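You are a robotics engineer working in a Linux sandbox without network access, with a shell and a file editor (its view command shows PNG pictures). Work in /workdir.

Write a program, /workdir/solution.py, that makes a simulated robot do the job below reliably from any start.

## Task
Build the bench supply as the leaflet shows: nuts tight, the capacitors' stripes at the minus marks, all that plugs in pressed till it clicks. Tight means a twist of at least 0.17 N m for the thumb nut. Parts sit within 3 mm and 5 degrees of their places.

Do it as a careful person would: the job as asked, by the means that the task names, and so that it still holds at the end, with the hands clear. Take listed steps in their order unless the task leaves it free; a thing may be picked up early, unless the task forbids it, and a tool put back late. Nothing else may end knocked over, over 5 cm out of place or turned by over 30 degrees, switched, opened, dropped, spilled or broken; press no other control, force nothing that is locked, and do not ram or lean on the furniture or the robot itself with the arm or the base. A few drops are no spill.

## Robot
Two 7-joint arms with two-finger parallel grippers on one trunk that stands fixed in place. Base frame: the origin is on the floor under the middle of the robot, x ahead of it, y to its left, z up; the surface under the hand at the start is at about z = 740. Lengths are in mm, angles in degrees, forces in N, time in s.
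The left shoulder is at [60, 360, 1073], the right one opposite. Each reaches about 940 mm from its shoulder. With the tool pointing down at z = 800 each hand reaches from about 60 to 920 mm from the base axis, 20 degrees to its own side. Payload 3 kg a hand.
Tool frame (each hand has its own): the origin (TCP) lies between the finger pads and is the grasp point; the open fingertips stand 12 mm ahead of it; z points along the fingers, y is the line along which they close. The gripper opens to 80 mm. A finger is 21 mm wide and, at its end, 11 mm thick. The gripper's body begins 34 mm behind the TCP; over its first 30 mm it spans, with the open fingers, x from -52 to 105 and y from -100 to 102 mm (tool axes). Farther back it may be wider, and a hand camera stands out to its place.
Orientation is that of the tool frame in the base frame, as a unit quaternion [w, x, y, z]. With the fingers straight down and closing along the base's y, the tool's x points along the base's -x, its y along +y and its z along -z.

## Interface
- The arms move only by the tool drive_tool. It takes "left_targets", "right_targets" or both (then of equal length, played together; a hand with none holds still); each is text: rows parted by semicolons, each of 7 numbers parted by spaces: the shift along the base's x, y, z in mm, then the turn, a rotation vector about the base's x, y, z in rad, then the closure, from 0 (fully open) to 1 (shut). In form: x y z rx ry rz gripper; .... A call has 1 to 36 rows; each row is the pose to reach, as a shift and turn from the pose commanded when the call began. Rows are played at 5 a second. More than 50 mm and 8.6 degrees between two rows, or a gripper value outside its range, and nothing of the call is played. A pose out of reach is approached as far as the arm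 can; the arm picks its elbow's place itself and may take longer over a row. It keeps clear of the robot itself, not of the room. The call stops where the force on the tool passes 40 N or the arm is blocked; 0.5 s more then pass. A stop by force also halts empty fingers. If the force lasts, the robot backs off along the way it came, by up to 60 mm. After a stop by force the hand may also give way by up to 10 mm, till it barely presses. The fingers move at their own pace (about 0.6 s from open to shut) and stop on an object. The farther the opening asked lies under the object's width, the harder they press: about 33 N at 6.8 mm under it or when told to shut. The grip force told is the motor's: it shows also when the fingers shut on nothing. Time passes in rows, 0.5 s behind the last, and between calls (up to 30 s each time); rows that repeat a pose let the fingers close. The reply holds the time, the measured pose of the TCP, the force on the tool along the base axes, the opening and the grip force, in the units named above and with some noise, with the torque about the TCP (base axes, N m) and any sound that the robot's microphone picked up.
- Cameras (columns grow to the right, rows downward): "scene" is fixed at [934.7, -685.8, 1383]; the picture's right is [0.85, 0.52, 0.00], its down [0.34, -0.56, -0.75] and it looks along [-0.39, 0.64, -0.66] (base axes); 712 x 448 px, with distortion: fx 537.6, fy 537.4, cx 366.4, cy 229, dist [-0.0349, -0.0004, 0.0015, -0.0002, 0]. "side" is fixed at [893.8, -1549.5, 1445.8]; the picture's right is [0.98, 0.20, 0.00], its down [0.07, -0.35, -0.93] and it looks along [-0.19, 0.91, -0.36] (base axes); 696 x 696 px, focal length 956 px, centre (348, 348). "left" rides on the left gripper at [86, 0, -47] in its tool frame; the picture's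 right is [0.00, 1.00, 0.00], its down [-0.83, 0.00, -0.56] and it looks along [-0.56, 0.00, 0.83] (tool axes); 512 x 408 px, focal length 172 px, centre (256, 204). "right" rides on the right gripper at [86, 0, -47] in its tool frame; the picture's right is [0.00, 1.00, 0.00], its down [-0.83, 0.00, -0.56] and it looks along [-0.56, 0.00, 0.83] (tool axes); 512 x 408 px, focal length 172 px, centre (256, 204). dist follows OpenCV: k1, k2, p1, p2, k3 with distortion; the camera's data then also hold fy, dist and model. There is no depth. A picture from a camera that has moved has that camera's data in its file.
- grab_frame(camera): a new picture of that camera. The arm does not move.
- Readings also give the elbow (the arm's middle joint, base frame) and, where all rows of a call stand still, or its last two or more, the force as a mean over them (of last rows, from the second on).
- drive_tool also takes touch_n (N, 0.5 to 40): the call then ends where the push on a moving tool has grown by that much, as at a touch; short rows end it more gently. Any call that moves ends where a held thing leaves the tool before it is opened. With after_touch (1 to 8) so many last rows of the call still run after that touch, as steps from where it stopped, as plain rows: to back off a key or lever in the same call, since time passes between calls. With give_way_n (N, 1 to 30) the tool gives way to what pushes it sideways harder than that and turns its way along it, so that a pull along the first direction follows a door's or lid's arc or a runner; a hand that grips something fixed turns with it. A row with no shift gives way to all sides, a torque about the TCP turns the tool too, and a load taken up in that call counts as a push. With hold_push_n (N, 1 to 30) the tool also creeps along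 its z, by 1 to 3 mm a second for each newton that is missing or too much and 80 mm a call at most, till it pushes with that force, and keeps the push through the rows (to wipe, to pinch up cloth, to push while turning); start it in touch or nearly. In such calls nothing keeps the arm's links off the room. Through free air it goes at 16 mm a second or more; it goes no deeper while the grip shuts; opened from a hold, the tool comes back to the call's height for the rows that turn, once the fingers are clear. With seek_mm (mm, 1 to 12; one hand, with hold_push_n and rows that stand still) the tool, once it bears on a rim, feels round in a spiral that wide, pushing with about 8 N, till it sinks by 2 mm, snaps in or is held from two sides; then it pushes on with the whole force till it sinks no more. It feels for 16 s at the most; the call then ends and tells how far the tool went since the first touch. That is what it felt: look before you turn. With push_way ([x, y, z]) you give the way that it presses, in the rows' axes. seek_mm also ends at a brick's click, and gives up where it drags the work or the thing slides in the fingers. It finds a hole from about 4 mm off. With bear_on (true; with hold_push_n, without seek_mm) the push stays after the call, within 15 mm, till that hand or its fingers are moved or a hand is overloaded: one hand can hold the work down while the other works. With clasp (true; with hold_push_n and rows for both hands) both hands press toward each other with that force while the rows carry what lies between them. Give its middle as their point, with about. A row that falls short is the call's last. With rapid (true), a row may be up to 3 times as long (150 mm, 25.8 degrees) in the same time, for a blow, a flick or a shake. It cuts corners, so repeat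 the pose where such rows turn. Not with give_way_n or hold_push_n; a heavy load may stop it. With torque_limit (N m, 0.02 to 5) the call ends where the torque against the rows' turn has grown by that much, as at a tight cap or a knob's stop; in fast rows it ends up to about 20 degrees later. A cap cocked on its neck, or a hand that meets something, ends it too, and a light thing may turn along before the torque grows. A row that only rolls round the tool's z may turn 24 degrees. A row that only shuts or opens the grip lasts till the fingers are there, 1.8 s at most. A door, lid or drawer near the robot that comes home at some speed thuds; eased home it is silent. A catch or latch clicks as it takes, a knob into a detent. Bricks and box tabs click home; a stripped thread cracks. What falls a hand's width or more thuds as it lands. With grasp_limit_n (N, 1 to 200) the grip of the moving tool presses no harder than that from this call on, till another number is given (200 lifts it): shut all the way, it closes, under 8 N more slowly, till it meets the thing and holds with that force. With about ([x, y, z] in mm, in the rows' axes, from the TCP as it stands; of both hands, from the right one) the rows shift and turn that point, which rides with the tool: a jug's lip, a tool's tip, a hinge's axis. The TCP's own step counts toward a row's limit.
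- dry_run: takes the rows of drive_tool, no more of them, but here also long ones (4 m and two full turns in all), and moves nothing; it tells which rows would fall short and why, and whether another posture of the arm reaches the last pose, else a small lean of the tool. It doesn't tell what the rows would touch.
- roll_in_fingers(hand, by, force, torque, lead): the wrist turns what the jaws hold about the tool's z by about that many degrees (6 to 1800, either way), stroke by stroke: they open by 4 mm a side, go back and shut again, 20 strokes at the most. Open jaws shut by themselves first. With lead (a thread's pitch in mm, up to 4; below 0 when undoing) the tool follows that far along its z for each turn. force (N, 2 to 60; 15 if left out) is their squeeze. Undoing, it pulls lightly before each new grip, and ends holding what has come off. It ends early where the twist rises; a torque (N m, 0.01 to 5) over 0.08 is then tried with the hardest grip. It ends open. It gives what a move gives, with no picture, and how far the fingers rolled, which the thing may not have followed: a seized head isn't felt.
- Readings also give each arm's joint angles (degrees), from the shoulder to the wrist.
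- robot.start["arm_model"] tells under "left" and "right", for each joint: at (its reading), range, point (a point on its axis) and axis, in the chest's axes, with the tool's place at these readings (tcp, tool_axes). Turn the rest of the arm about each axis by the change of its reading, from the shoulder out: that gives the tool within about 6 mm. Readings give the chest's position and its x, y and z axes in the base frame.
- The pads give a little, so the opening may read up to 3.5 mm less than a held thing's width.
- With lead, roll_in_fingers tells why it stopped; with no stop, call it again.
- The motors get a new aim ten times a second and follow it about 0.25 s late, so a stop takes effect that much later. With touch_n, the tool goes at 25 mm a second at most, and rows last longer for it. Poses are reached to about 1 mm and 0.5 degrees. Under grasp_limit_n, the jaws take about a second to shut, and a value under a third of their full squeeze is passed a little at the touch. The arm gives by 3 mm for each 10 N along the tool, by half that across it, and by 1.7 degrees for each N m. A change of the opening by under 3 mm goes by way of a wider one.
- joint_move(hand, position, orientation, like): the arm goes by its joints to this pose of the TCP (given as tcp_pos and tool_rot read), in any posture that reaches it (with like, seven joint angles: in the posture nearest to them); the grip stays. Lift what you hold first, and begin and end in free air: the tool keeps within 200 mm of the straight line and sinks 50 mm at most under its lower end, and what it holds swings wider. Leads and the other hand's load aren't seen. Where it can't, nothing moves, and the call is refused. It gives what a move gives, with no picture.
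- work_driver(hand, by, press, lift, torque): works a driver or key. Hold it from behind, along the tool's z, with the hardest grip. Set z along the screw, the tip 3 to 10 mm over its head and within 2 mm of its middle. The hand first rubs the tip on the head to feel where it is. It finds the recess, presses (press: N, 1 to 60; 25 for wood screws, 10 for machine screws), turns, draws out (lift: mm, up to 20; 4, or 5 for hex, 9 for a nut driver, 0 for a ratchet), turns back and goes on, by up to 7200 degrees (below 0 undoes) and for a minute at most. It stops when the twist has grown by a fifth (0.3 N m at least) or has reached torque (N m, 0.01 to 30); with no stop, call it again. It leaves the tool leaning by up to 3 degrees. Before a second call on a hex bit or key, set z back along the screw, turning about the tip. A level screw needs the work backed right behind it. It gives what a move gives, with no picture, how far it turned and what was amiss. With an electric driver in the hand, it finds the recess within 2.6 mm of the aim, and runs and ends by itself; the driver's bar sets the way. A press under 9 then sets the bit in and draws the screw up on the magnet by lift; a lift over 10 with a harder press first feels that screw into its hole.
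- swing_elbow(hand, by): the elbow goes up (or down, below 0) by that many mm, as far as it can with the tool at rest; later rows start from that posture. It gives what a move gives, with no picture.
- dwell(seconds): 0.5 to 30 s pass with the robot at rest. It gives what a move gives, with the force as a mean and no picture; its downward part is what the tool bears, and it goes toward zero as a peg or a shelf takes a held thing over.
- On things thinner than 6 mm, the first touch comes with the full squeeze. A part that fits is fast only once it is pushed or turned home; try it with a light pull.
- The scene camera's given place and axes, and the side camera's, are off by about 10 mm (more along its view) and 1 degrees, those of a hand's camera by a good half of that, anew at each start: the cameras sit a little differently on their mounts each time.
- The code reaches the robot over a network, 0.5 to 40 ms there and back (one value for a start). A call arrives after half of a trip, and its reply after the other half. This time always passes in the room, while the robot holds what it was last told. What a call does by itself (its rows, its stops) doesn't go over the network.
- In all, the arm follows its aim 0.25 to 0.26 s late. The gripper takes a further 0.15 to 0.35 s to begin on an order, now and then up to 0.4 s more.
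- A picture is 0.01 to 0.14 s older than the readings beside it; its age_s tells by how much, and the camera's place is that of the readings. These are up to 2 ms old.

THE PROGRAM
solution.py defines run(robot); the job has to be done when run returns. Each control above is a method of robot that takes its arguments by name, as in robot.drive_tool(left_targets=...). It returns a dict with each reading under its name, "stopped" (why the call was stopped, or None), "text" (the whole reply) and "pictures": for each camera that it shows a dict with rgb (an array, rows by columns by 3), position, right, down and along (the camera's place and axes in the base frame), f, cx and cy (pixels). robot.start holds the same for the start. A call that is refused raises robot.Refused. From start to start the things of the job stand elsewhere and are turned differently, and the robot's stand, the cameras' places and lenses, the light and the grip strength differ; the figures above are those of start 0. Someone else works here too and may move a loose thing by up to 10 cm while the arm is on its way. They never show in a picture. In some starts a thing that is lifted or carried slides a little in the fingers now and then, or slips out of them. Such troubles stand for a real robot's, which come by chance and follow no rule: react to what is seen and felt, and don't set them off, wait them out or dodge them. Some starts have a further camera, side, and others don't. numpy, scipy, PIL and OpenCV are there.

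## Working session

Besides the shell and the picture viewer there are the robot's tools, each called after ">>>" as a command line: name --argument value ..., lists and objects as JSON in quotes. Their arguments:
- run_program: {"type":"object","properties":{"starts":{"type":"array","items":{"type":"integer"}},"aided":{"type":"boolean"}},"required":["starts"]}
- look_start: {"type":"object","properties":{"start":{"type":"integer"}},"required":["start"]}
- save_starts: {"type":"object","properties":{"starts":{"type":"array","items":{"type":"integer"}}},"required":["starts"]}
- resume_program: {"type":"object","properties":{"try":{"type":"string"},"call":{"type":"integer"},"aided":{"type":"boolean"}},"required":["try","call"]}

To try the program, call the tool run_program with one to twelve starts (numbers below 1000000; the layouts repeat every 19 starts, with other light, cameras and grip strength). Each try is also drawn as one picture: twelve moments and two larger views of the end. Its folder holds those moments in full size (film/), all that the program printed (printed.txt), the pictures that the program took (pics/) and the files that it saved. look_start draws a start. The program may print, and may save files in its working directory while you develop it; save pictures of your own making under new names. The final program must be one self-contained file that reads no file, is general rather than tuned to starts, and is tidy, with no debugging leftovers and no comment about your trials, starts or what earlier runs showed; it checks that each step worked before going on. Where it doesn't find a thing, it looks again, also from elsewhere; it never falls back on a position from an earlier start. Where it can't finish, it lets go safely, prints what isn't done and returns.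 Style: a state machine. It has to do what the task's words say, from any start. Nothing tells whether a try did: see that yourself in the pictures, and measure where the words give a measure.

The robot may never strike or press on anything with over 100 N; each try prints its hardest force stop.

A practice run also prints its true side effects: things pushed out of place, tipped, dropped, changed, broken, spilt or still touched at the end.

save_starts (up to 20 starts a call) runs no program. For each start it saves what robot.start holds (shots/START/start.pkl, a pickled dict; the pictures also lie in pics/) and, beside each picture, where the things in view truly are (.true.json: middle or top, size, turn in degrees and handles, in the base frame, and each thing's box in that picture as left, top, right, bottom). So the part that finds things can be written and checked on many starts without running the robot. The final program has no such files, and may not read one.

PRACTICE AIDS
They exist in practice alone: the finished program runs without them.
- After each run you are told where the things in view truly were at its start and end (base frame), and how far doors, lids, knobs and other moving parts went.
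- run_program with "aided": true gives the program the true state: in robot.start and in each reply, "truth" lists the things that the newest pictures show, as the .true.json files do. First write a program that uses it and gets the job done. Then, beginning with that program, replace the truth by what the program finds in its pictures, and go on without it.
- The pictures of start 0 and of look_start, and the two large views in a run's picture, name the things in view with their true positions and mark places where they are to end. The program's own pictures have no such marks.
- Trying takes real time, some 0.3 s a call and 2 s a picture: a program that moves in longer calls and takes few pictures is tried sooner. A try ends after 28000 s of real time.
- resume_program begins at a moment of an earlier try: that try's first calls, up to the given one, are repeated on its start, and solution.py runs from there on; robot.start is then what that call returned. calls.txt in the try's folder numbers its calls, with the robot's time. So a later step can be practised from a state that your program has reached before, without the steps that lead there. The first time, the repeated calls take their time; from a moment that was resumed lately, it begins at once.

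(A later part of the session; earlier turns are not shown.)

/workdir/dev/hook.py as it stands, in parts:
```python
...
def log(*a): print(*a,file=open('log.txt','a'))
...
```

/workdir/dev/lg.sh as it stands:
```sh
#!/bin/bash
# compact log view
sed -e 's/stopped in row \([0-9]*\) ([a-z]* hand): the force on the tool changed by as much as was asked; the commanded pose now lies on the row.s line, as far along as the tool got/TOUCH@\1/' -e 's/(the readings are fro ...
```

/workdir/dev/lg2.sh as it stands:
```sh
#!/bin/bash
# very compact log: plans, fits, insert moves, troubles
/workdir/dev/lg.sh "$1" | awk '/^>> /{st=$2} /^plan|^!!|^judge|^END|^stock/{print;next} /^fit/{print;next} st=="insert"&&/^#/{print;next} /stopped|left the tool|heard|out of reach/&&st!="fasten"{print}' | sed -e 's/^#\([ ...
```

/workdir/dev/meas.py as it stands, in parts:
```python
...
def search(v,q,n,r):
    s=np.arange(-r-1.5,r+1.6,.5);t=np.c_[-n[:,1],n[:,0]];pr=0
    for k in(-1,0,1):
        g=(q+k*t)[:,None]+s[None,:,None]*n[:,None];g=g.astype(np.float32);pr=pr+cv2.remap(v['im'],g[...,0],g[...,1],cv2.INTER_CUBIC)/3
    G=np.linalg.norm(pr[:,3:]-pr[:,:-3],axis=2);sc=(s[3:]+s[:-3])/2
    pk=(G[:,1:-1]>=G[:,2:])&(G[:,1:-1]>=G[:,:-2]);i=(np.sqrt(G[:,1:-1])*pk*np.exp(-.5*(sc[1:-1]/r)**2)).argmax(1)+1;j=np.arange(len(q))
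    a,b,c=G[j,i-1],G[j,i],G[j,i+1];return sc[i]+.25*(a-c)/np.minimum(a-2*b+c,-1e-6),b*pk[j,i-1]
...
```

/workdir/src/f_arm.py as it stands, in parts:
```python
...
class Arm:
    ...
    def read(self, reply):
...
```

```bash
cd /workdir && dev/lg2.sh runs/024_start10/log.txt 170 | grep -B14 -A8 'pop' | head -40; echo ======; dev/lg2.sh runs/024_start2/log.txt 190 | grep -B8 -A26 'TROUBLE' | grep -v '^slid' | head -120
```

```text
#366 {t4} F[0.8, 1.0, -0.5] op 15.3 TOUCH@9 err [-0. 0.1 16.1] [-0.2 0.3 -0.1]
#367 {t8} F[0.5, 0.6, -1.1] op 15.3 TOUCH@11 err [-0.3 0.4 9.1] [-0.2 0.1 -0.1]
#368 {t13} F[0.2, 0.2, -0.3] op 15.3 heard: snap / TOUCH@12 err [-0.4 0.3 0.3] [-0.2 0.2 -0.1]
plan heat sink PLUG right score 0.97 ease 1.00/1.00 w 50 skew 0 z 36 lean 0->0 bank 0 yaw -45->-39 open 62/62 cost 0.00 [823.2 -265.0 32.0 | yaw -45.1 tilt 0.0] cpu 0
judge pick heat sink [0.3 0. 0. ] -0.7 0.73
slid heat sink [-0.4 -0.1 0.3] [0. 0. 0.] 0.81
slid heat sink [-0.3 -0.2 1. ] [0. 0. 0.] 0.45
slid heat sink [-0.3 -0.1 -0. ] [0. 0. 0.] 0.38
hold heat sink [0.5 -0.1 -0.5] [0. -1. -0.3] 0.82
base chassis [-0.5 0.1 0. ] [0. 0. 0.] 0.51
#380 {t4} F[1.0, -0.8, -2.1] op 49.8 err [-1.1 0.1 16.5] [-0. 0. 0.4]
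#381 {t4} F[-0.1, 0.1, -0.9] op 49.8 err [0.5 0.3 10.3] [-0. 0.1 -0.2]
#382 {t4} F[0.7, -0.6, -0.8] op 49.8 err [0. -0.5 8.3] [0. 0. -0.2]
#383 {t4} F[0.1, 0.5, -2.5] op 49.8 heard: snap / TOUCH@8 err [0.4 0.3 0.1] [0.1 0. -0.2]
#384 F[0.2, 0.3, -0.2] op 61.8 heard: pop
#389 {t4} F[-0.4, -0.6, -0.4] op 0.0 heard: snap / TOUCH@7
plan fan STACK right score 0.47 ease 0.59/1.00 w 41 skew 0 z 38 lean 10->10 bank 0 yaw -38->-39 open 53/53 cost 0.06 [825.1 -111.5 0.0 | yaw -38.0 tilt 0.0] cpu 1
judge pick fan [0.7 0.1 0. ] 2.3 0.66
slid fan [0.1 -0.2 -0. ] [0. 0. 0.] 0.87
slid fan [0. -0.1 -0.3] [0. 0. 0.] 0.74
slid fan [0. -0.1 0. ] [0. 0. 0.] 0.42
hold fan [-0.8 -0.2 0.6] [0. 1.6 0.2] 0.97
base chassis [0.3 0.3 0. ] [0. 0. 0.6] 0.44
--
#454 {t8} F[0.1, -0.2, -0.2] op 19.6 heard: snap / TOUCH@9 err [-0.2 -0.5 -0.8] [0. -0.2 0.3]
plan blue knob PLUG right score 0.78 ease 1.00/1.00 w 20 skew 0 z 18 lean -24->-24 bank 0 yaw 202->81 open 32/32 cost 0.14 [814.6 -26.4 0.0 | yaw -37.5 tilt 0.0] cpu 2
judge pick blue knob [0.4 -0.4 0. ] 0.0 0.64
slid blue knob [0.1 0.1 -1.4] [0. 0. 0.] 0.89
slid blue knob [0.1 0. 1.5] [0. 0. 0.] 0.83
slid blue knob [0.2 -0.1 0.5] [0. 0. 0.] 0.38
hold blue knob [0.9 -0. 0.7] [-0. 0.5 0. ] 0.88
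base chassis [0.2 -0. 0. ] [0. 0. 0.3] 0.77
base panel [0.2 0.4 0. ] [0. 0. -0.1] 0.78
#466 {t4} F[-0.1, 0.0, 0.9] op 19.4 err [0. 0.6 18.5] [-0. 0.4 -0.2]
#467 {t4} F[0.0, -0.4, 0.5] op 19.4 err [0.2 -0.7 13.6] [-0.1 -0.1 0.2]
#468 {t4} F[0.0, 0.5, 0.1] op 19.4 err [0.7 -0.3 10.9] [-0.1 -0.2 -0.2]
#469 {t4} F[0.5, 0.3, -0.5] op 19.4 TOUCH@4 err [0.4 0.1 8.3] [-0.1 -0.2 -0.2]
#470 {t8} F[0.0, 0.2, -0.5] op 19.4 heard: snap / TOUCH@11 err [-0.1 0.4 -0.6] [0. -0.1 -0.2]
END 0 [snap, snap, snap, snap, snap, snap, pop, snap, snap, snap, snap, snap]
======
#46 {t4} F[-0.1, 0.0, -4.7] op 57.4 err [-0. -0.4 63.3] [-0.3 -0.2 -0.3]
#47 {t4} F[-0.8, 0.2, -4.8] op 57.4 err [0. -0.1 60.4] [0.2 0. 0.2]
#48 {t4} F[0.6, -0.5, -4.0] op 57.4 TOUCH@33 err [0.4 0.2 1.8] [0.2 0. 0.2]
#49 {t8} F[-0.6, 0.4, -3.6] op 57.4 TOUCH@8 err [0.1 0.2 -2.5] [0.2 0. 0.2]
judge check transformer [0.5 1.1 0. ] 0.0 0.77
plan board STACK left score 0.97 ease 1.00/1.00 w 20 skew 0 z 16 lean 0->0 bank 0 yaw -135->-133 open 32/32 cost 0.00 [576.7 187.7 12.0 | yaw -45.0 tilt 0.0] cpu 0
judge pick board [0.1 -0. 0. ] -0.2 0.77
#60 F[-0.4, -1.7, -0.8] op 0.0  the held thing left the tool
!! TROUBLE carry Slip(the part has slipped out of the fingers)
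judge anyhow board [w011, w012, w013, w014] [558. 65. 740.] 90 [566.1 130.8 14.9 | yaw -43.1 tilt 5.6] [566. 131. 760.] 0.83 cpu 18
judge anyhow board [w015, w016, w017, w018] [566. 131. 760.] 30 [566.2 130.7 14.8 | yaw -43.1 tilt 5.5] [567. 131. 760.] 0.79 cpu 17
judge located board [566.2 130.7 14.8 | yaw -43.1 tilt 5.5]
plan board STACK left score 0.97 ease 1.00/1.00 w 20 skew 0 z 16 lean 5->0 bank -0 yaw -133->-133 open 32/32 cost 0.00 [566.2 130.7 14.8 | yaw -43.1 tilt 5.5] cpu 0
hold board [-0.2 0.2 -0.3] [-0. -0. 0.5] 0.85
base chassis [0.3 -0.1 0. ] [0. 0. -0.1] 0.78
#87 {t4} F[-0.1, -0.4, -0.3] op 18.8 err [0.1 0. 27.6] [0.3 0. -0.2]
#88 {t4} F[-0.5, -0.3, -1.3] op 18.8 err [-0.4 -0.5 22.1] [-0.4 0. 0. ]
#89 {t4} F[0.5, 0.0, -0.5] op 18.8 err [-0.5 0.4 20.6] [0.3 0.1 0.2]
#90 {t4} F[-0.6, 0.4, 0.2] op 18.8 TOUCH@14 err [0. 0.3 0.2] [0.3 0. 0.2]
judge check board [0.1 -0.3 0. ] -0.3 0.68
plan clamp disc STACK left score 0.99 ease 1.00/1.00 w 17 skew 0 z 17 lean 0->0 bank 0 yaw -153->-153 open 29/29 cost 0.00 [421.4 14.6 0.0 | yaw -43.2 tilt 0.0] cpu 0
judge pick clamp disc [-0.1 0.4 0. ] 0.0 0.63
hold clamp disc [-0.2 0.2 -0.2] [-0. 1.5 0. ] 0.93
base chassis [-0. 0. 0.] [0. 0. 0.2] 0.87
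#103 {t4} F[-0.6, 1.1, 0.2] op 15.9 err [0.5 -0.6 37.1] [0.3 -0.1 -0.2]
#104 {t4} F[-0.2, 0.5, -0.5] op 15.9 err [-0.5 -0. 34. ] [-0.3 0. 0.4]
#105 {t4} F[0.0, -0.5, -0.3] op 15.9 err [-0.4 0.1 29.9] [-0.3 -0.1 -0.1]
#106 {t4} F[0.2, 0.3, 0.2] op 15.8 TOUCH@18 err [-0.3 -0.1 0. ] [0.1 0.3 -0.1]
judge check clamp disc [-0. -0.3 0. ] 0.0 0.72
--
#305 {t13} F[-0.1, -0.9, 1.5] op 20.3 TOUCH@6 err [0.2 0.6 4. ] [0.1 -0.2 -0. ]
#306 {t19} F[1.0, -0.2, 1.0] op 20.3 TOUCH@8 err [0.4 0.8 3.9] [0.1 -0.2 -0. ]
#307 {t15} F[-0.4, -0.4, -0.7] op 20.3 err [-0.1 -0.3 10.6] [0.1 -0.2 -0. ]
#308 {t15} F[0.6, 0.2, -0.4] op 20.3 err [-0.4 -0.8 8.6] [-0.2 0.2 0.5]
#309 {t4} F[0.0, -0.3, 0.3] op 20.3 TOUCH@6 err [-0.3 0.2 3.8] [-0.1 0.3 -0. ]
#310 {t8} F[0.4, -1.2, 1.1] op 20.3 TOUCH@5 err [-0.2 0. 3.7] [-0.2 0.2 0.1]
#311 {t13} F[-0.2, 0.7, -0.1] op 20.3 TOUCH@6 err [-0.1 0.3 3.8] [-0.2 0.2 0.1]
#312 {t19} F[0.9, 0.5, 1.1] op 20.3 TOUCH@8 err [0.3 0. 3.5] [-0.2 0.2 -0. ]
!! TROUBLE insert Trouble(the capacitor did not go in)
plan capacitor PLUG right score 0.74 ease 0.98/1.00 w 22 skew 0 z 39 lean -17->-17 bank 0 yaw -55->-54 open 34/34 cost 0.20 [544.3 -110.9 57.6 | yaw -46.0 tilt 1.3] cpu 0
hold capacitor [0.9 0.3 0.4] [-0. 4. -1.3] 0.76
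base chassis [-0. -0.1 0. ] [0. 0. -0.1] 0.71
base board [0. -0. 0.] [0. 0. 0.] 0.72
#316 {t4} F[0.1, 0.0, -0.2] op 20.3 err [-1.1 -0.1 15. ] [0.1 0.1 0. ]
#317 {t4} F[-0.2, -0.3, -0.9] op 20.3 err [-0.2 0.1 11.1] [0.2 0.1 0. ]
#318 {t4} F[0.8, 1.1, -0.4] op 20.3 err [0.3 -0.1 8.2] [-0.3 -0.1 0.1]
#319 {t4} F[0.9, -0.2, 0.0] op 20.3 TOUCH@6 err [0.6 0.1 3.9] [-0.3 -0.2 0.1]
#320 {t8} F[0.6, -0.1, 0.2] op 20.3 TOUCH@5 err [0.7 0.4 3.1] [-0.3 -0.3 -0.4]
#321 {t13} F[0.8, 0.2, 0.3] op 20.3 heard: snap / TOUCH@10 err [0.8 0.9 -2.2] [-0.2 -0.3 -0.4]
plan relay PLUG right score 0.98 ease 1.00/1.00 w 26 skew 0 z 17 lean 0->0 bank 0 yaw -45->-44 open 38/38 cost 0.00 [749.8 -191.2 32.0 | yaw -45.0 tilt 0.0] cpu 0
judge pick relay [-0.8 0.1 0. ] 0.1 0.59
hold relay [-2. -0. 1.1] [0. 1.7 -0.5] 0.88
base chassis [-0. -0.1 0. ] [0. 0. 0.1] 0.68
base board [0.7 -0.1 0. ] [0. 0. -0.2] 0.79
#333 {t4} F[0.2, -1.5, 0.7] op 25.0 err [0.9 0.1 14.7] [-0. -0. 0.4]
#334 {t4} F[0.5, 0.9, 1.1] op 25.0 err [-0.1 -0.7 11.7] [-0. -0. -0.1]
#335 {t4} F[-0.5, 0.6, -0.1] op 25.0 err [-0.1 -0.4 8.9] [-0. -0. -0.1]
#336 {t4} F[0.5, 0.4, -0.2] op 25.0 TOUCH@6 err [0.9 0.2 3.9] [-0. -0. 0.]
#337 {t8} F[4.0, 0.6, -2.3] op 25.0 TOUCH@6 err [1. 0.4 2. ] [0.1 -0.1 -0.1]
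```

```bash
cd /workdir && dev/lg2.sh runs/024_start2/log.txt 190 | awk '/plan capacitor/{p=1} p' | head -44; for s in 0 7 10; do echo == $s; dev/lg2.sh runs/024_start$s/log.txt 190 | awk '/plan capacitor/{p=1} /plan (relay)/{p=0} p' | grep -v '^judge\|^base\|{t4}.*[0-9] err' | head -30; done
```

```text
plan capacitor PLUG right score 0.93 ease 1.00/1.00 w 22 skew 0 z 27 lean 0->0 bank 0 yaw -35->-33 open 34/34 cost 0.00 [731.4 -286.2 11.0 | yaw -45.0 tilt 0.0] cpu 1
judge pick capacitor [-0.5 -0.5 0. ] 0.0 0.68
slid capacitor [0.1 -0.4 0.1] [0. 0. 0.] 0.41
slid capacitor [0. -0. 1.4] [0. 0. 0.] 0.10
slid capacitor [0. -0. -0.9] [0. 0. 0.] 0.07
hold capacitor [-2.3 -0.4 1.1] [0. -0.4 0.2] 0.66
base chassis [-0.3 -0.7 0. ] [0. 0. -0.3] 0.71
base board [0.1 -0.1 0. ] [0. 0. -0.4] 0.76
#277 {t4} F[0.0, -0.7, 0.4] op 20.5 err [-0.5 -0.1 15.2] [0.3 -0.3 0.2]
#278 {t4} F[0.5, 0.5, -0.1] op 20.5 err [-0.2 -0.4 10.7] [0. 0.2 -0.3]
#279 {t4} F[-0.7, -0.5, -0.2] op 20.5 err [0.1 0.1 8.1] [0.2 -0.1 0.1]
#280 {t4} F[-0.2, -1.0, 0.4] op 20.5 TOUCH@5 err [-0.3 1. 5.3] [0.2 -0.1 0.1]
#281 {t8} F[-0.1, 0.2, 1.4] op 20.5 TOUCH@6 err [0.6 1. 3.1] [0.2 -0.1 -0.1]
#282 {t13} F[0.2, 0.1, 1.3] op 20.5 heard: snap / TOUCH@9 err [0.7 0.9 -0.7] [0.1 0. 0.1]
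plan capacitor PLUG right score 0.74 ease 0.98/1.00 w 22 skew 0 z 39 lean -17->-17 bank 0 yaw -55->-54 open 34/34 cost 0.20 [769.8 -325.1 11.0 | yaw -45.0 tilt 0.0] cpu 6
judge pick capacitor [-1.1 0.5 0. ] 0.0 0.78
slid capacitor [0. -0.2 0.3] [0. 0. 0.] 0.39
slid capacitor [0.1 -0.1 2.4] [0. 0. 0.] 0.46
slid capacitor [0. 0.1 0.5] [0. 0. 0.] 0.19
hold capacitor [-2.6 -0.6 1.5] [0. -0.8 2.3] 0.77
base chassis [0.1 0.8 0. ] [0. 0. 0.1] 0.71
base board [-0.5 0. 0. ] [0. 0. 0.1] 0.73
#294 {t4} F[0.7, 0.5, -0.6] op 20.3 err [0.4 -0. 15.6] [0.2 -0.2 -0.5]
#295 {t4} F[0.8, -0.3, 0.2] op 20.3 err [0. 0.2 10.3] [0.1 -0.3 -0. ]
#296 {t4} F[0.1, 0.1, -0.4] op 20.3 err [-0.3 0.6 9.2] [-0.1 0.3 -0. ]
#297 {t4} F[0.1, 1.6, -0.1] op 20.3 TOUCH@6 err [-0.2 -0.3 4.5] [-0.2 0.2 -0. ]
#298 {t8} F[0.2, 0.5, 0.7] op 20.3 TOUCH@5 err [-0.3 -0.2 4.5] [-0.1 0.3 -0. ]
#299 {t13} F[-0.4, -0.1, 0.1] op 20.3 TOUCH@6 err [-0.2 -0.1 4.4] [-0.1 0.3 -0. ]
#300 {t19} F[0.6, 0.3, 1.3] op 20.3 TOUCH@8 err [0.6 0.1 3.9] [-0.2 0.2 0.1]
#301 {t15} F[0.2, 0.2, 0.9] op 20.3 err [-1. -0.2 10.1] [-0.1 0.3 -0. ]
#302 {t15} F[-0.4, -0.7, -0.4] op 20.3 err [0.4 0.3 8.9] [0.1 -0.2 -0. ]
#303 {t4} F[-0.8, 0.2, -0.1] op 20.3 TOUCH@6 err [0.2 0.6 4. ] [0.1 -0.2 -0. ]
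#304 {t8} F[-0.7, -0.5, 0.0] op 20.3 TOUCH@5 err [0.2 0.5 4. ] [0.1 -0.2 -0. ]
#305 {t13} F[-0.1, -0.9, 1.5] op 20.3 TOUCH@6 err [0.2 0.6 4. ] [0.1 -0.2 -0. ]
#306 {t19} F[1.0, -0.2, 1.0] op 20.3 TOUCH@8 err [0.4 0.8 3.9] [0.1 -0.2 -0. ]
#307 {t15} F[-0.4, -0.4, -0.7] op 20.3 err [-0.1 -0.3 10.6] [0.1 -0.2 -0. ]
#308 {t15} F[0.6, 0.2, -0.4] op 20.3 err [-0.4 -0.8 8.6] [-0.2 0.2 0.5]
#309 {t4} F[0.0, -0.3, 0.3] op 20.3 TOUCH@6 err [-0.3 0.2 3.8] [-0.1 0.3 -0. ]
#310 {t8} F[0.4, -1.2, 1.1] op 20.3 TOUCH@5 err [-0.2 0. 3.7] [-0.2 0.2 0.1]
#311 {t13} F[-0.2, 0.7, -0.1] op 20.3 TOUCH@6 err [-0.1 0.3 3.8] [-0.2 0.2 0.1]
#312 {t19} F[0.9, 0.5, 1.1] op 20.3 TOUCH@8 err [0.3 0. 3.5] [-0.2 0.2 -0. ]
!! TROUBLE insert Trouble(the capacitor did not go in)
plan capacitor PLUG right score 0.74 ease 0.98/1.00 w 22 skew 0 z 39 lean -17->-17 bank 0 yaw -55->-54 open 34/34 cost 0.20 [544.3 -110.9 57.6 | yaw -46.0 tilt 1.3] cpu 0
slid capacitor [0. 0.2 -0.4] [0. 0. 0.] 0.51
== 0
plan capacitor PLUG right score 0.93 ease 1.00/1.00 w 22 skew 0 z 27 lean 0->0 bank 0 yaw -35->-30 open 34/34 cost 0.00 [731.7 -286.0 11.0 | yaw -45.0 tilt 0.0] cpu 1
slid capacitor [0. 0.2 0.1] [0. 0. 0.] 0.62
slid capacitor [-0. 0.2 1. ] [0. 0. 0.] 0.39
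slid capacitor [-0.1 0.2 -0.3] [0. 0. 0.] 0.29
hold capacitor [-0.9 0.2 0.2] [-0. 0.9 -0.2] 0.67
#267 {t8} F[-0.3, 0.8, 0.8] op 20.7 TOUCH@6 err [0.3 0.4 4.3] [-0. 0.4 0.1]
#268 {t13} F[-0.1, 0.2, -1.5] op 20.7 TOUCH@7 err [0.4 -0. 3.7] [-0. 0.4 0.1]
#269 {t19} F[-0.5, 0.3, 1.6] op 20.7 heard: snap / TOUCH@10 err [0.4 0. -0. ] [-0.1 0.2 0.1]
plan capacitor PLUG right score 0.73 ease 0.97/1.00 w 22 skew 0 z 39 lean -17->-17 bank 0 yaw -55->-50 open 34/34 cost 0.20 [770.0 -324.2 11.0 | yaw -45.0 tilt 0.0] cpu 5
slid capacitor [0. 0. -0.4] [0. 0. 0.] 0.62
slid capacitor [0.1 0.1 2.4] [0. 0. 0.] 0.64
slid capacitor [0. -0. 0.3] [0. 0. 0.] 0.38
hold capacitor [-0.5 0.6 0.6] [-0. -0.8 -2.1] 0.66
#285 {t8} F[-0.8, -0.6, 0.5] op 20.4 TOUCH@5 err [0.1 1. 4.9] [0.4 0.1 -0.2]
#286 {t13} F[-0.2, -0.8, 0.2] op 20.4 TOUCH@7 err [0.4 1.1 4.8] [0.4 0.1 -0.2]
#287 {t19} F[0.1, -1.2, -0.4] op 20.4 heard: snap / TOUCH@12 err [0.7 1.1 -0.4] [0.4 0.1 -0.1]
== 7
plan capacitor PLUG right score 0.93 ease 1.00/1.00 w 22 skew 0 z 27 lean 0->0 bank 0 yaw -35->-40 open 34/34 cost 0.00 [732.3 -286.3 11.0 | yaw -45.1 tilt 0.0] cpu 1
slid capacitor [0. 0. 0.6] [0. 0. 0.] 0.69
slid capacitor [-0. 0. 0.8] [0. 0. 0.] 0.32
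slid capacitor [-0. 0.1 0. ] [0. 0. 0.] 0.25
hold capacitor [-1.4 0.3 0.5] [0. 0.3 -0.2] 0.69
#329 {t8} F[0.8, -0.9, 0.2] op 20.7 / TOUCH@5 err [-0. 0.9 5.5] [0. 0.2 0.1]
#330 {t13} F[0.5, 2.0, 1.0] op 20.7 / TOUCH@7 err [0. 0.5 5. ] [0.2 0.3 0.1]
#331 {t19} F[-0.2, 0.4, 0.9] op 20.7 / TOUCH@7 err [-0. 0.2 4.6] [-0.2 0.1 0.1]
#332 {t15} F[0.7, 0.5, -1.1] op 20.7 err [0.1 0.3 11.2] [0.2 -0.1 0.1]
#333 {t15} F[-0.5, 0.7, 0.0] op 20.7 err [0. -0.6 9.3] [-0.1 0.2 -0.4]
#335 {t8} F[0.3, 0.3, 0.2] op 20.7 / TOUCH@5 err [0.2 0.8 4.7] [-0.1 0.1 -0.3]
#336 {t13} F[0.1, 0.0, 0.1] op 20.7 / TOUCH@6 err [0.3 0.3 4.7] [-0.1 0.1 -0.3]
#337 {t19} F[-0.7, -1.6, 0.3] op 20.7 / TOUCH@8 err [-0. 0.1 4.1] [-0. -0.2 -0.1]
#338 {t15} F[0.2, 0.9, 0.2] op 20.7 err [0.2 0.4 11.4] [0. -0.3 -0.3]
#339 {t15} F[0.4, 0.5, 0.2] op 20.7 err [1.2 0.4 8.2] [0.1 0.6 0.2]
#341 {t8} F[0.4, -0.8, 0.0] op 20.7 / TOUCH@6 err [0.4 0.2 4.4] [0. 0.2 0.1]
#342 {t13} F[-1.1, -0.3, 1.7] op 20.7 heard: snap / / TOUCH@10 err [0.4 0.4 -0.1] [0.3 0. -0. ]
plan capacitor PLUG right score 0.72 ease 0.96/1.00 w 22 skew 0 z 39 lean -17->-17 bank 0 yaw -55->-60 open 34/34 cost 0.20 [770.3 -324.7 11.0 | yaw -45.1 tilt 0.0] cpu 5
slid capacitor [0.1 0.3 0.3] [0. 0. 0.] 0.65
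slid capacitor [0.1 0.3 1.1] [0. 0. 0.] 0.54
slid capacitor [0.1 0.4 1.1] [0. 0. 0.] 0.45
hold capacitor [-1.5 -0.3 0.5] [-0. -1. 1.4] 0.65
#358 {t8} F[1.8, 0.0, -3.2] op 20.5 / TOUCH@6 err [0.2 -0.1 3. ] [0.2 0.2 -0.2]
#359 {t13} F[0.2, 1.0, 0.1] op 20.5 heard: snap / / TOUCH@8 err [0.2 -0.2 -0.2] [0.3 0.2 -0.3]
== 10
plan capacitor PLUG right score 0.93 ease 1.00/1.00 w 22 skew 0 z 27 lean 0->0 bank 0 yaw -35->-29 open 34/34 cost 0.00 [731.5 -286.2 11.0 | yaw -45.0 tilt 0.0] cpu 1
slid capacitor [0.1 -0. 0. ] [0. 0. 0.] 0.56
slid capacitor [0.1 -0.1 1.3] [0. 0. 0.] 0.30
slid capacitor [0.1 -0.2 0. ] [0. 0. 0.] 0.21
hold capacitor [-1.3 -0. 0.4] [0. -0.4 0. ] 0.69
#300 {t8} F[0.5, 0.9, -0.5] op 20.4 TOUCH@6 err [0.3 0.6 3.6] [-0. -0.3 0.1]
#301 {t13} F[0.6, 1.5, -5.0] op 20.4 heard: snap / TOUCH@7 err [0.2 0.9 0.7] [0.1 -0.2 0.1]
plan capacitor PLUG right score 0.72 ease 0.96/1.00 w 22 skew 0 z 39 lean -17->-17 bank 0 yaw -55->-49 open 34/34 cost 0.20 [769.4 -324.5 11.0 | yaw -45.0 tilt 0.0] cpu 5
slid capacitor [0.1 0. 0.2] [0. 0. 0.] 0.60
slid capacitor [0.1 0.1 0.8] [0. 0. 0.] 0.42
slid capacitor [0.1 0. 0.3] [0. 0. 0.] 0.37
hold capacitor [0.2 0. -1. ] [-0. -1.5 -0.8] 0.77
#317 {t8} F[1.2, 0.9, -2.4] op 20.5 TOUCH@7 err [0.8 0.6 2.9] [-0.1 -0.1 0.1]
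#318 {t13} F[0.2, 0.4, -0.4] op 20.5 heard: snap / TOUCH@8 err [0.5 0.7 0.2] [-0.1 -0.2 0.2]
```

```bash
cd /workdir && cat > dev/snaps.py <<'E'
import re,sys,glob,collections,numpy as np
D=collections.defaultdict(list)
for f in sorted(sum([glob.glob('runs/%s*/log.txt'%p) for p in sys.argv[1:]],[])):
    L=open(f).read().split('\n');kind=None;st=None;last=None;n=0;seen=collections.Counter()
    for i,l in enumerate(L):
        if l.startswith('plan'): plan=l;arm=re.search('left|right',l)[0][0];lean=re.search(r'lean (\S+)',l)[1];fix=re.search(r'[A-Z]{4,}',l)[0]
        if l.startswith('>> '):
            s=l.split()[1]
            if st=='insert' and s in('release','fasten') and last is not None and fix not in('REST','RACK'):
                seen[kind]+=1;D[kind+str(seen[kind])].append((last,n,f[5:-8].replace('_start','/'),arm,lean))
            if s=='insert': kind=l[10:];n=0;last=None
            st=s
        if st=='insert' and l.strip().startswith('err'): last=np.array(re.search(r'\[(.*?)\]',l)[1].split(),float);n+=1
for k,v in D.items():
    a=np.array([e[0] for e in v]);print('%-14s n=%2d mean %s sd %s calls %s'%(k,len(v),a.mean(0).round(1),a.std(0).round(1),[e[1] for e in v]))
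E
python3 dev/snaps.py 024; echo; python3 dev/snaps.py 018 019 020
```

```text
spacer1        n= 4 mean [-0.3  0.7 -2.2] sd [0.8 1.3 3. ] calls [5, 6, 6, 10]
spacer2        n= 4 mean [-0.4 -0.5 -0.1] sd [0.4 0.2 0.5] calls [7, 5, 4, 9]
transformer1   n= 4 mean [ 0.4 -0.3 -1.5] sd [0.3 0.3 1. ] calls [4, 4, 5, 5]
board1         n= 4 mean [-0.4 -0.  -0. ] sd [0.3 0.3 0.2] calls [4, 4, 4, 4]
clamp disc1    n= 4 mean [ 0.1  0.3 -0. ] sd [0.4 0.5 0.2] calls [4, 4, 4, 4]
thumb nut1     n= 4 mean [-0.2 -0.2  4.8] sd [0.1 0.4 2.1] calls [5, 6, 4, 4]
thumb nut2     n= 4 mean [-0.1 -0.4  5.8] sd [0.2 0.3 0. ] calls [4, 5, 4, 4]
thumb nut3     n= 4 mean [-0.2 -0.   5.9] sd [0.2 0.2 0.1] calls [4, 4, 4, 4]
capacitor1     n= 4 mean [ 0.4  0.6 -0. ] sd [0.2 0.4 0.5] calls [7, 6, 6, 18]
capacitor2     n= 4 mean [ 0.6  0.6 -0.7] sd [0.2 0.5 0.9] calls [7, 6, 6, 6]
relay1         n= 4 mean [0.5 0.2 0.1] sd [0.7 0.5 1.1] calls [7, 7, 6, 7]
rectifier1     n= 4 mean [-0.4 -0.4  0. ] sd [0.4 0.4 0.2] calls [4, 4, 5, 5]
fuse carrier1  n= 4 mean [-0.5 -0.1  0. ] sd [0.1 0.5 0.2] calls [6, 6, 6, 6]
heat sink1     n= 4 mean [-0.4 -0.4  0.2] sd [0.5 0.5 0.2] calls [6, 4, 4, 7]
fan1           n= 4 mean [0.4 0.2 1.6] sd [0.4 0.1 2.6] calls [7, 4, 4, 4]
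panel1         n= 4 mean [ 0.2 -0.6  0.2] sd [0.2 0.7 0.1] calls [10, 5, 4, 10]
meter1         n= 4 mean [ 0.5 -0.1  3.6] sd [0.2 0.5 0.8] calls [5, 4, 4, 4]
red knob1      n= 2 mean [ 0.  -0.3 -0.7] sd [0.2 0.2 0.1] calls [5, 4]
blue knob1     n= 2 mean [-0.2  0.1 -0.6] sd [0.1 0.4 0. ] calls [5, 4]

fan1           n= 5 mean [-0.1 -0.1 -0.1] sd [0.8 0.2 0.4] calls [4, 6, 4, 6, 4]
panel1         n= 4 mean [-0.1  0.  -0.3] sd [0.5 0.4 0.2] calls [6, 5, 5, 4]
spacer1        n= 5 mean [ 0.6 -1.4 -2.6] sd [1.  1.2 1.7] calls [6, 7, 6, 6, 5]
spacer2        n= 5 mean [-0.2 -1.1 -1. ] sd [0.4 1.2 0.7] calls [6, 5, 6, 4, 5]
transformer1   n= 5 mean [ 0.1 -0.1 -1. ] sd [0.6 0.4 1.2] calls [4, 4, 4, 4, 4]
board1         n= 5 mean [ 0.3  0.6 -0.2] sd [0.3 0.7 0.1] calls [5, 4, 5, 5, 5]
clamp disc1    n= 5 mean [ 0.4 -0.1 -0.4] sd [0.5 0.3 0.5] calls [4, 5, 5, 8, 4]
thumb nut1     n= 5 mean [-0.2 -0.2  6.1] sd [0.3 0.6 0.3] calls [4, 5, 5, 5, 6]
thumb nut2     n= 5 mean [ 0.  -0.   5.9] sd [0.2 0.3 0.2] calls [4, 5, 4, 4, 5]
thumb nut3     n= 4 mean [-0.1 -0.1  5.9] sd [0.3 0.1 0.1] calls [4, 5, 4, 4]
capacitor1     n= 4 mean [0.1 0.1 1.2] sd [0.3 0.5 1.5] calls [6, 6, 6, 6]
capacitor2     n= 4 mean [-1.1  0.5 -0.2] sd [0.7 0.5 0.2] calls [6, 6, 6, 6]
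relay1         n= 4 mean [ 0.2  0.5 -0.2] sd [0.3 0.3 0.2] calls [6, 6, 6, 6]
rectifier1     n= 4 mean [ 0.1 -0.2 -0.8] sd [1.9 0.2 1. ] calls [6, 4, 4, 6]
fuse carrier1  n= 4 mean [ 0.1  0.1 -0.2] sd [0.3 0.1 0.2] calls [6, 6, 6, 6]
heat sink1     n= 4 mean [-0.1 -0.2  0.2] sd [0.3 0.3 0.1] calls [4, 4, 4, 4]
meter1         n= 3 mean [-0.2  0.2  3.6] sd [0.2 0.3 0.5] calls [4, 4, 5]
red knob1      n= 1 mean [ 0.3  1.  -0.4] sd [0. 0. 0.] calls [4]
meter2         n= 1 mean [-0.9  0.4  2.6] sd [0. 0. 0.] calls [6]
meter3         n= 1 mean [-0.9 -0.4  3.8] sd [0. 0. 0.] calls [4]
```

```bash
cd /workdir && for s in 0 2 7 10; do echo == $s; dev/lg2.sh runs/024_start$s/log.txt 190 | awk '/plan spacer/{p=1} /plan transf/{p=0} p' | grep -v '^slid' | cut -c1-150 | head -34; done
```

```text
== 0
plan spacer STACK left score 0.97 ease 1.00/1.00 w 14 skew 0 z 15 lean 0->0 bank 0 yaw 20->20 open 26/26 cost 0.00 [454.4 170.8 0.0 | yaw -39.6 tilt 0
judge pick spacer [0.1 -0.3 0. ] 0.0 0.70
hold spacer [-1.2 -0.1 0.1] [0. 1.5 -0. ] 1.00
base chassis [-0. -0.1 0. ] [0. 0. -0.1] 0.90
#11 {t4} F[-0.7, 0.0, 2.2] op 13.0 err [-0.1 -0.2 41.2] [0. 0.4 -0.2]
#12 {t4} F[0.6, -0.8, 0.6] op 13.0 err [0.3 -0.1 36.3] [-0.3 -0.1 -0.2]
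#13 {t4} F[-0.1, 0.3, -0.5] op 13.0 err [0.4 0.9 34.8] [0.2 -0.2 0.5]
#14 {t4} F[0.1, 0.3, -0.4] op 13.0 TOUCH@17 err [0.4 0.5 7.9] [0.2 -0.2 -0.1]
#15 {t8} F[0.0, -0.2, 0.8] op 13.0 TOUCH@9 err [0.4 0.4 -0.4] [0.1 -0. -0.1]
judge check spacer [0.3 -0.7 0. ] 0.0 0.93
plan spacer STACK left score 0.98 ease 1.00/1.00 w 14 skew 0 z 15 lean 0->0 bank 0 yaw -10->-10 open 26/26 cost 0.00 [534.1 126.8 0.0 | yaw -39.6 tilt
judge pick spacer [0.2 0.2 0. ] 0.0 0.71
!! TROUBLE pick Trouble(something is in the way to the spacer)
judge anyhow spacer [w005, w006, w007, w008] [534. 127. 740.] 90 [533.6 127.5 0.1 | yaw -42.6 tilt 2.4] [534. 127. 747.] 0.73 cpu 18
judge located spacer [533.8 127.2 0.0 | yaw -42.6 tilt 0.0]
plan spacer STACK left score 0.99 ease 1.00/1.00 w 14 skew 0 z 15 lean 0->0 bank 0 yaw -203->-200 open 26/26 cost 0.00 [533.8 127.2 0.0 | yaw -42.6 ti
hold spacer [-1.1 -0. 0.7] [-0. 1.3 -0. ] 0.89
base chassis [0. -0. 0.] [0. 0. 0.1] 0.84
#41 {t4} F[0.1, 0.0, 0.4] op 12.6 err [-0.4 -0. 41. ] [-0.2 -0. 0.1]
#42 {t4} F[-0.5, -0.2, 0.2] op 12.6 err [0.1 1.2 37.3] [0.2 -0.3 0.1]
#43 {t4} F[0.5, -0.1, -0.1] op 12.6 err [0.2 -0.5 34.5] [-0. 0.5 0.1]
#44 {t4} F[0.6, 1.1, -0.3] op 12.6 TOUCH@5 err [-0.1 -0.8 30.7] [-0. 0.5 0.1]
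#45 {t8} F[0.0, 0.3, 0.0] op 12.6 TOUCH@5 err [-0.2 -0.9 30.6] [-0. 0.5 0.1]
#46 {t13} F[-0.5, 0.7, -0.7] op 12.0 TOUCH@7 err [0.6 -0.7 30.1] [-0. 0.5 0.1]
#47 {t19} F[-3.5, 3.0, 2.3] op 11.9 TOUCH@28 err [-0.7 -0.5 -0.4] [-0.1 0.3 0.2]
judge check spacer [0.2 0.3 0. ] 0.0 0.68
== 2
plan spacer STACK left score 0.97 ease 1.00/1.00 w 14 skew 0 z 15 lean 0->0 bank 0 yaw -83->-103 open 26/26 cost 0.00 [452.7 89.8 0.0 | yaw -43.2 tilt
judge pick spacer [-0.1 -0.3 0. ] 0.0 0.63
hold spacer [-0.1 -0. 0.2] [-0. 0.4 0. ] 0.57
base chassis [0.3 0.4 0. ] [0. 0. 0.] 0.74
#11 {t4} F[-0.1, -0.8, -0.9] op 12.5 err [-0.1 1. 40.5] [0.1 0.1 0.1]
#12 {t4} F[-0.1, -0.9, -0.1] op 12.5 err [-0.7 -0.3 37.1] [0.1 0.1 0.1]
#13 {t4} F[-0.1, -0.8, -0.3] op 12.5 err [0.2 -0.4 34.7] [-0.3 -0.3 -0.4]
#14 {t4} F[-0.5, 0.1, 0.0] op 12.5 TOUCH@8 err [0.4 -0.1 24.5] [-0.3 -0.3 -0.4]
#15 {t8} F[-0.6, -0.2, 0.5] op 12.5 TOUCH@5 err [0.3 -0.2 24.2] [-0.3 -0.3 -0.4]
#16 {t13} F[-3.2, 1.4, 10.1] op 12.5 err [0.6 -0.3 -7.3] [-0.3 -0.3 -0.4]
judge check spacer [-0.2 0.7 0. ] 0.0 0.71
plan spacer STACK left score 0.98 ease 1.00/1.00 w 14 skew 0 z 15 lean 0->0 bank 0 yaw -113->-113 open 26/26 cost 0.00 [424.3 116.6 0.0 | yaw -43.2 ti
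judge pick spacer [-0.1 0.5 0. ] 0.0 0.64
hold spacer [0.2 0. -0.3] [-0. 3.1 -0. ] 0.82
base chassis [-0.2 -0.3 0. ] [0. 0. 0.1] 0.80
#29 {t4} F[0.3, 0.2, 0.3] op 11.8 err [0.2 -0.3 40.6] [0.2 -0.1 -0.1]
#30 {t4} F[-0.5, -0.7, 0.7] op 11.8 err [0. 0.1 37. ] [0.2 -0.1 -0.1]
#31 {t4} F[0.6, -0.1, -0.6] op 11.8 err [-0.2 0.6 34.2] [-0.1 0.5 -0.2]
#32 {t4} F[0.4, 0.8, 0.5] op 11.8 TOUCH@21 err [-0.2 -0.2 0.7] [-0.1 -0. 0.2]
judge check spacer [-0.1 0.4 0. ] 0.0 0.71
== 7
plan spacer STACK left score 0.98 ease 1.00/1.00 w 14 skew 0 z 15 lean 0->0 bank 0 yaw -48->-28 open 26/26 cost 0.00 [473.7 164.1 0.0 | yaw -47.5 tilt
#40 F[1.2, 0.3, -0.7] op 26.4 /  the force on the tool passed its limit at 49 N 
!! TROUBLE pick Trouble(the arm was stopped on its way)
judge anyhow spacer [w019, w020, w021, w022] [474. 164. 740.] 90 [473.7 164.1 13.8 | yaw 35.1 tilt 178.5] [473. 164. 747.] 0.84 cpu 13
judge located spacer [473.5 164.1 0.0 | yaw 156.7 tilt 0.0]
plan spacer STACK left score 0.99 ease 1.00/1.00 w 14 skew 0 z 15 lean 0->0 bank 0 yaw 77->52 open 26/26 cost 0.00 [473.5 164.1 0.0 | yaw 156.7 tilt 0
hold spacer [-1.1 -0. 0.6] [0. -2. 0.] 0.79
base chassis [3.1 4.1 0. ] [0. 0. -1.1] 0.68
#59 {t4} F[-0.2, 0.2, 0.5] op 12.7 err [1.1 -0.8 40.2] [-0.4 -0.1 0. ]
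#60 {t4} F[-0.3, -0.1, -0.6] op 12.7 err [1. 1.1 37.8] [0.3 -0.1 0. ]
#61 {t4} F[-0.4, -0.4, 0.5] op 12.7 err [-0.8 -1.8 34.8] [-0.1 0.2 -0.1]
#62 {t4} F[-0.1, -0.7, -0.6] op 12.7 / TOUCH@4 err [-0.7 -1.2 32.8] [-0.1 0.2 0. ]
#63 {t8} F[0.6, -0.3, 1.4] op 12.7 / TOUCH@5 err [-1.4 -1.3 32.7] [-0.1 0.2 0. ]
#64 {t15} F[-1.0, -1.2, 1.0] op 12.7 err [-0.1 0. 37.3] [0.3 -0.1 0. ]
#65 {t15} F[-0.2, 0.1, 0.2] op 12.7 err [1.4 -0.5 33.2] [-0.1 0.2 -0.1]
#66 {t4} F[0.5, 0.7, -0.1] op 12.7 / TOUCH@4 err [1.3 -0.3 32.6] [-0.1 0.2 -0.1]
#67 {t8} F[0.1, -0.2, 0.4] op 12.7 / TOUCH@5 err [2.7 0.3 32.8] [-0.1 0.2 -0.1]
#68 {p10, seek_mm: 4} F[-0.1, 0.4, 0.7] op 12.7  [-0.6, 4.3, -33.0] / /  it sank and bears again, or is held from two sides err [-1. 2.9 -0.5] [-0.5 0
judge check spacer [0.5 -1.8 0. ] 0.0 0.89
plan spacer STACK left score 0.97 ease 1.00/1.00 w 14 skew 0 z 15 lean 0->0 bank 0 yaw 2->1 open 26/26 cost 0.00 [457.0 229.8 0.0 | yaw -47.5 tilt 0.0
judge pick spacer [0.2 -0.7 0. ] 0.0 0.87
hold spacer [-0.4 0. -0.3] [0. 2.9 0. ] 0.78
base chassis [-1.1 0.1 0. ] [0. 0. -0.9] 0.82
#81 {t4} F[-0.3, 0.0, 0.5] op 12.5 err [-0.7 -1.1 39.6] [0.4 -0. -0. ]
#82 {t4} F[-0.5, -1.1, 0.2] op 12.5 err [-0.1 0.3 36.9] [-0.4 0. -0. ]
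#83 {t4} F[0.2, 0.4, 0.0] op 12.5 err [1.6 1. 34. ] [0.4 -0. -0. ]
#84 {t4} F[-1.1, 1.0, 0.6] op 12.5 / TOUCH@4 err [1.2 0.3 31.7] [0.4 -0. -0. ]
#85 {t8} F[-0.6, 0.1, 0.6] op 12.5 / TOUCH@6 err [1.1 0.3 31.6] [0.4 -0. -0. ]
#86 {t15} F[0.3, 0.5, 0.0] op 12.5 err [0.9 0.4 36.2] [-0.4 0. -0. ]
#87 {t15} F[-0.4, 0.5, 0.2] op 12.5 err [-0. -0.5 34.5] [0.4 -0. 0.1]
#88 {t4} F[0.4, 0.1, -0.2] op 12.5 / TOUCH@10 err [-0.7 -0.4 22.2] [0.4 -0. 0.1]
#89 {t8} F[0.9, 0.2, 0.9] op 12.5 / TOUCH@22 err [-0.8 -0.5 -0.2] [0.1 0.2 0.1]
judge check spacer [-0.3 -1.1 0. ] 0.0 0.86
== 10
plan spacer STACK left score 0.98 ease 1.00/1.00 w 14 skew 0 z 15 lean 0->0 bank 0 yaw -118->-118 open 26/26 cost 0.00 [511.5 175.7 0.0 | yaw -37.5 ti
judge pick spacer [0.2 -0.3 0. ] 0.0 0.84
hold spacer [-1.4 -0. 0.5] [0. 1.1 -0. ] 1.00
base chassis [1. 1.4 0. ] [0. 0. -0.7] 0.45
#48 {t4} F[-0.2, 0.2, 0.3] op 12.6 err [-0.1 0.6 40.8] [-0.1 0.1 0.5]
#49 {t4} F[0.6, 0.2, -0.8] op 12.6 err [0.1 1.1 37. ] [-0. 0.2 -0.1]
#50 {t4} F[0.0, 0.1, 0.5] op 12.6 err [-0.4 0. 33.8] [-0.3 -0.3 -0.1]
#51 {t4} F[0.2, 0.3, -0.2] op 12.6 TOUCH@4 err [0. -0.7 32.2] [-0.3 -0.3 -0.1]
#52 {t8} F[0.5, 2.8, -1.2] op 12.6 TOUCH@5 err [-0.4 0.3 30.7] [-0.3 -0.2 -0.1]
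#53 {t13} F[0.1, 1.2, 1.5] op 12.6 TOUCH@27 err [-1.2 -0.1 -0.5] [-0.3 -0.3 -0.1]
judge check spacer [-1. 0.4 0. ] 0.0 0.51
plan spacer STACK left score 0.97 ease 1.00/1.00 w 14 skew 0 z 15 lean 0->0 bank 0 yaw -158->-158 open 26/26 cost 0.00 [463.6 178.3 0.0 | yaw -37.5 ti
judge pick spacer [0.1 -0. 0. ] 0.0 0.74
hold spacer [-1.3 0. 0.8] [-0. -1.4 -0. ] 1.00
base chassis [-0.7 1.4 0. ] [0. 0. -0.5] 0.85
#66 {t4} F[-0.3, 0.1, -0.3] op 12.9 err [-0.2 0.3 41.2] [-0.2 -0.2 0.2]
#67 {t4} F[-0.4, -0.8, 0.1] op 12.9 err [0.4 0. 37.6] [0.2 0.3 -0.3]
#68 {t4} F[-0.3, 0.7, -0.7] op 12.9 err [-0. -0.5 34.9] [-0.1 -0.3 0.2]
#69 {t4} F[-0.8, -0.2, 0.2] op 12.9 TOUCH@13 err [-0.1 -0.7 14.8] [-0.1 -0.3 0.2]
#70 {t8} F[-2.6, -0.6, 1.2] op 12.9 TOUCH@17 err [0.1 -0.7 -0.6] [-0.2 -0.2 0.3]
judge check spacer [0.3 0.6 0. ] 0.0 0.86
```

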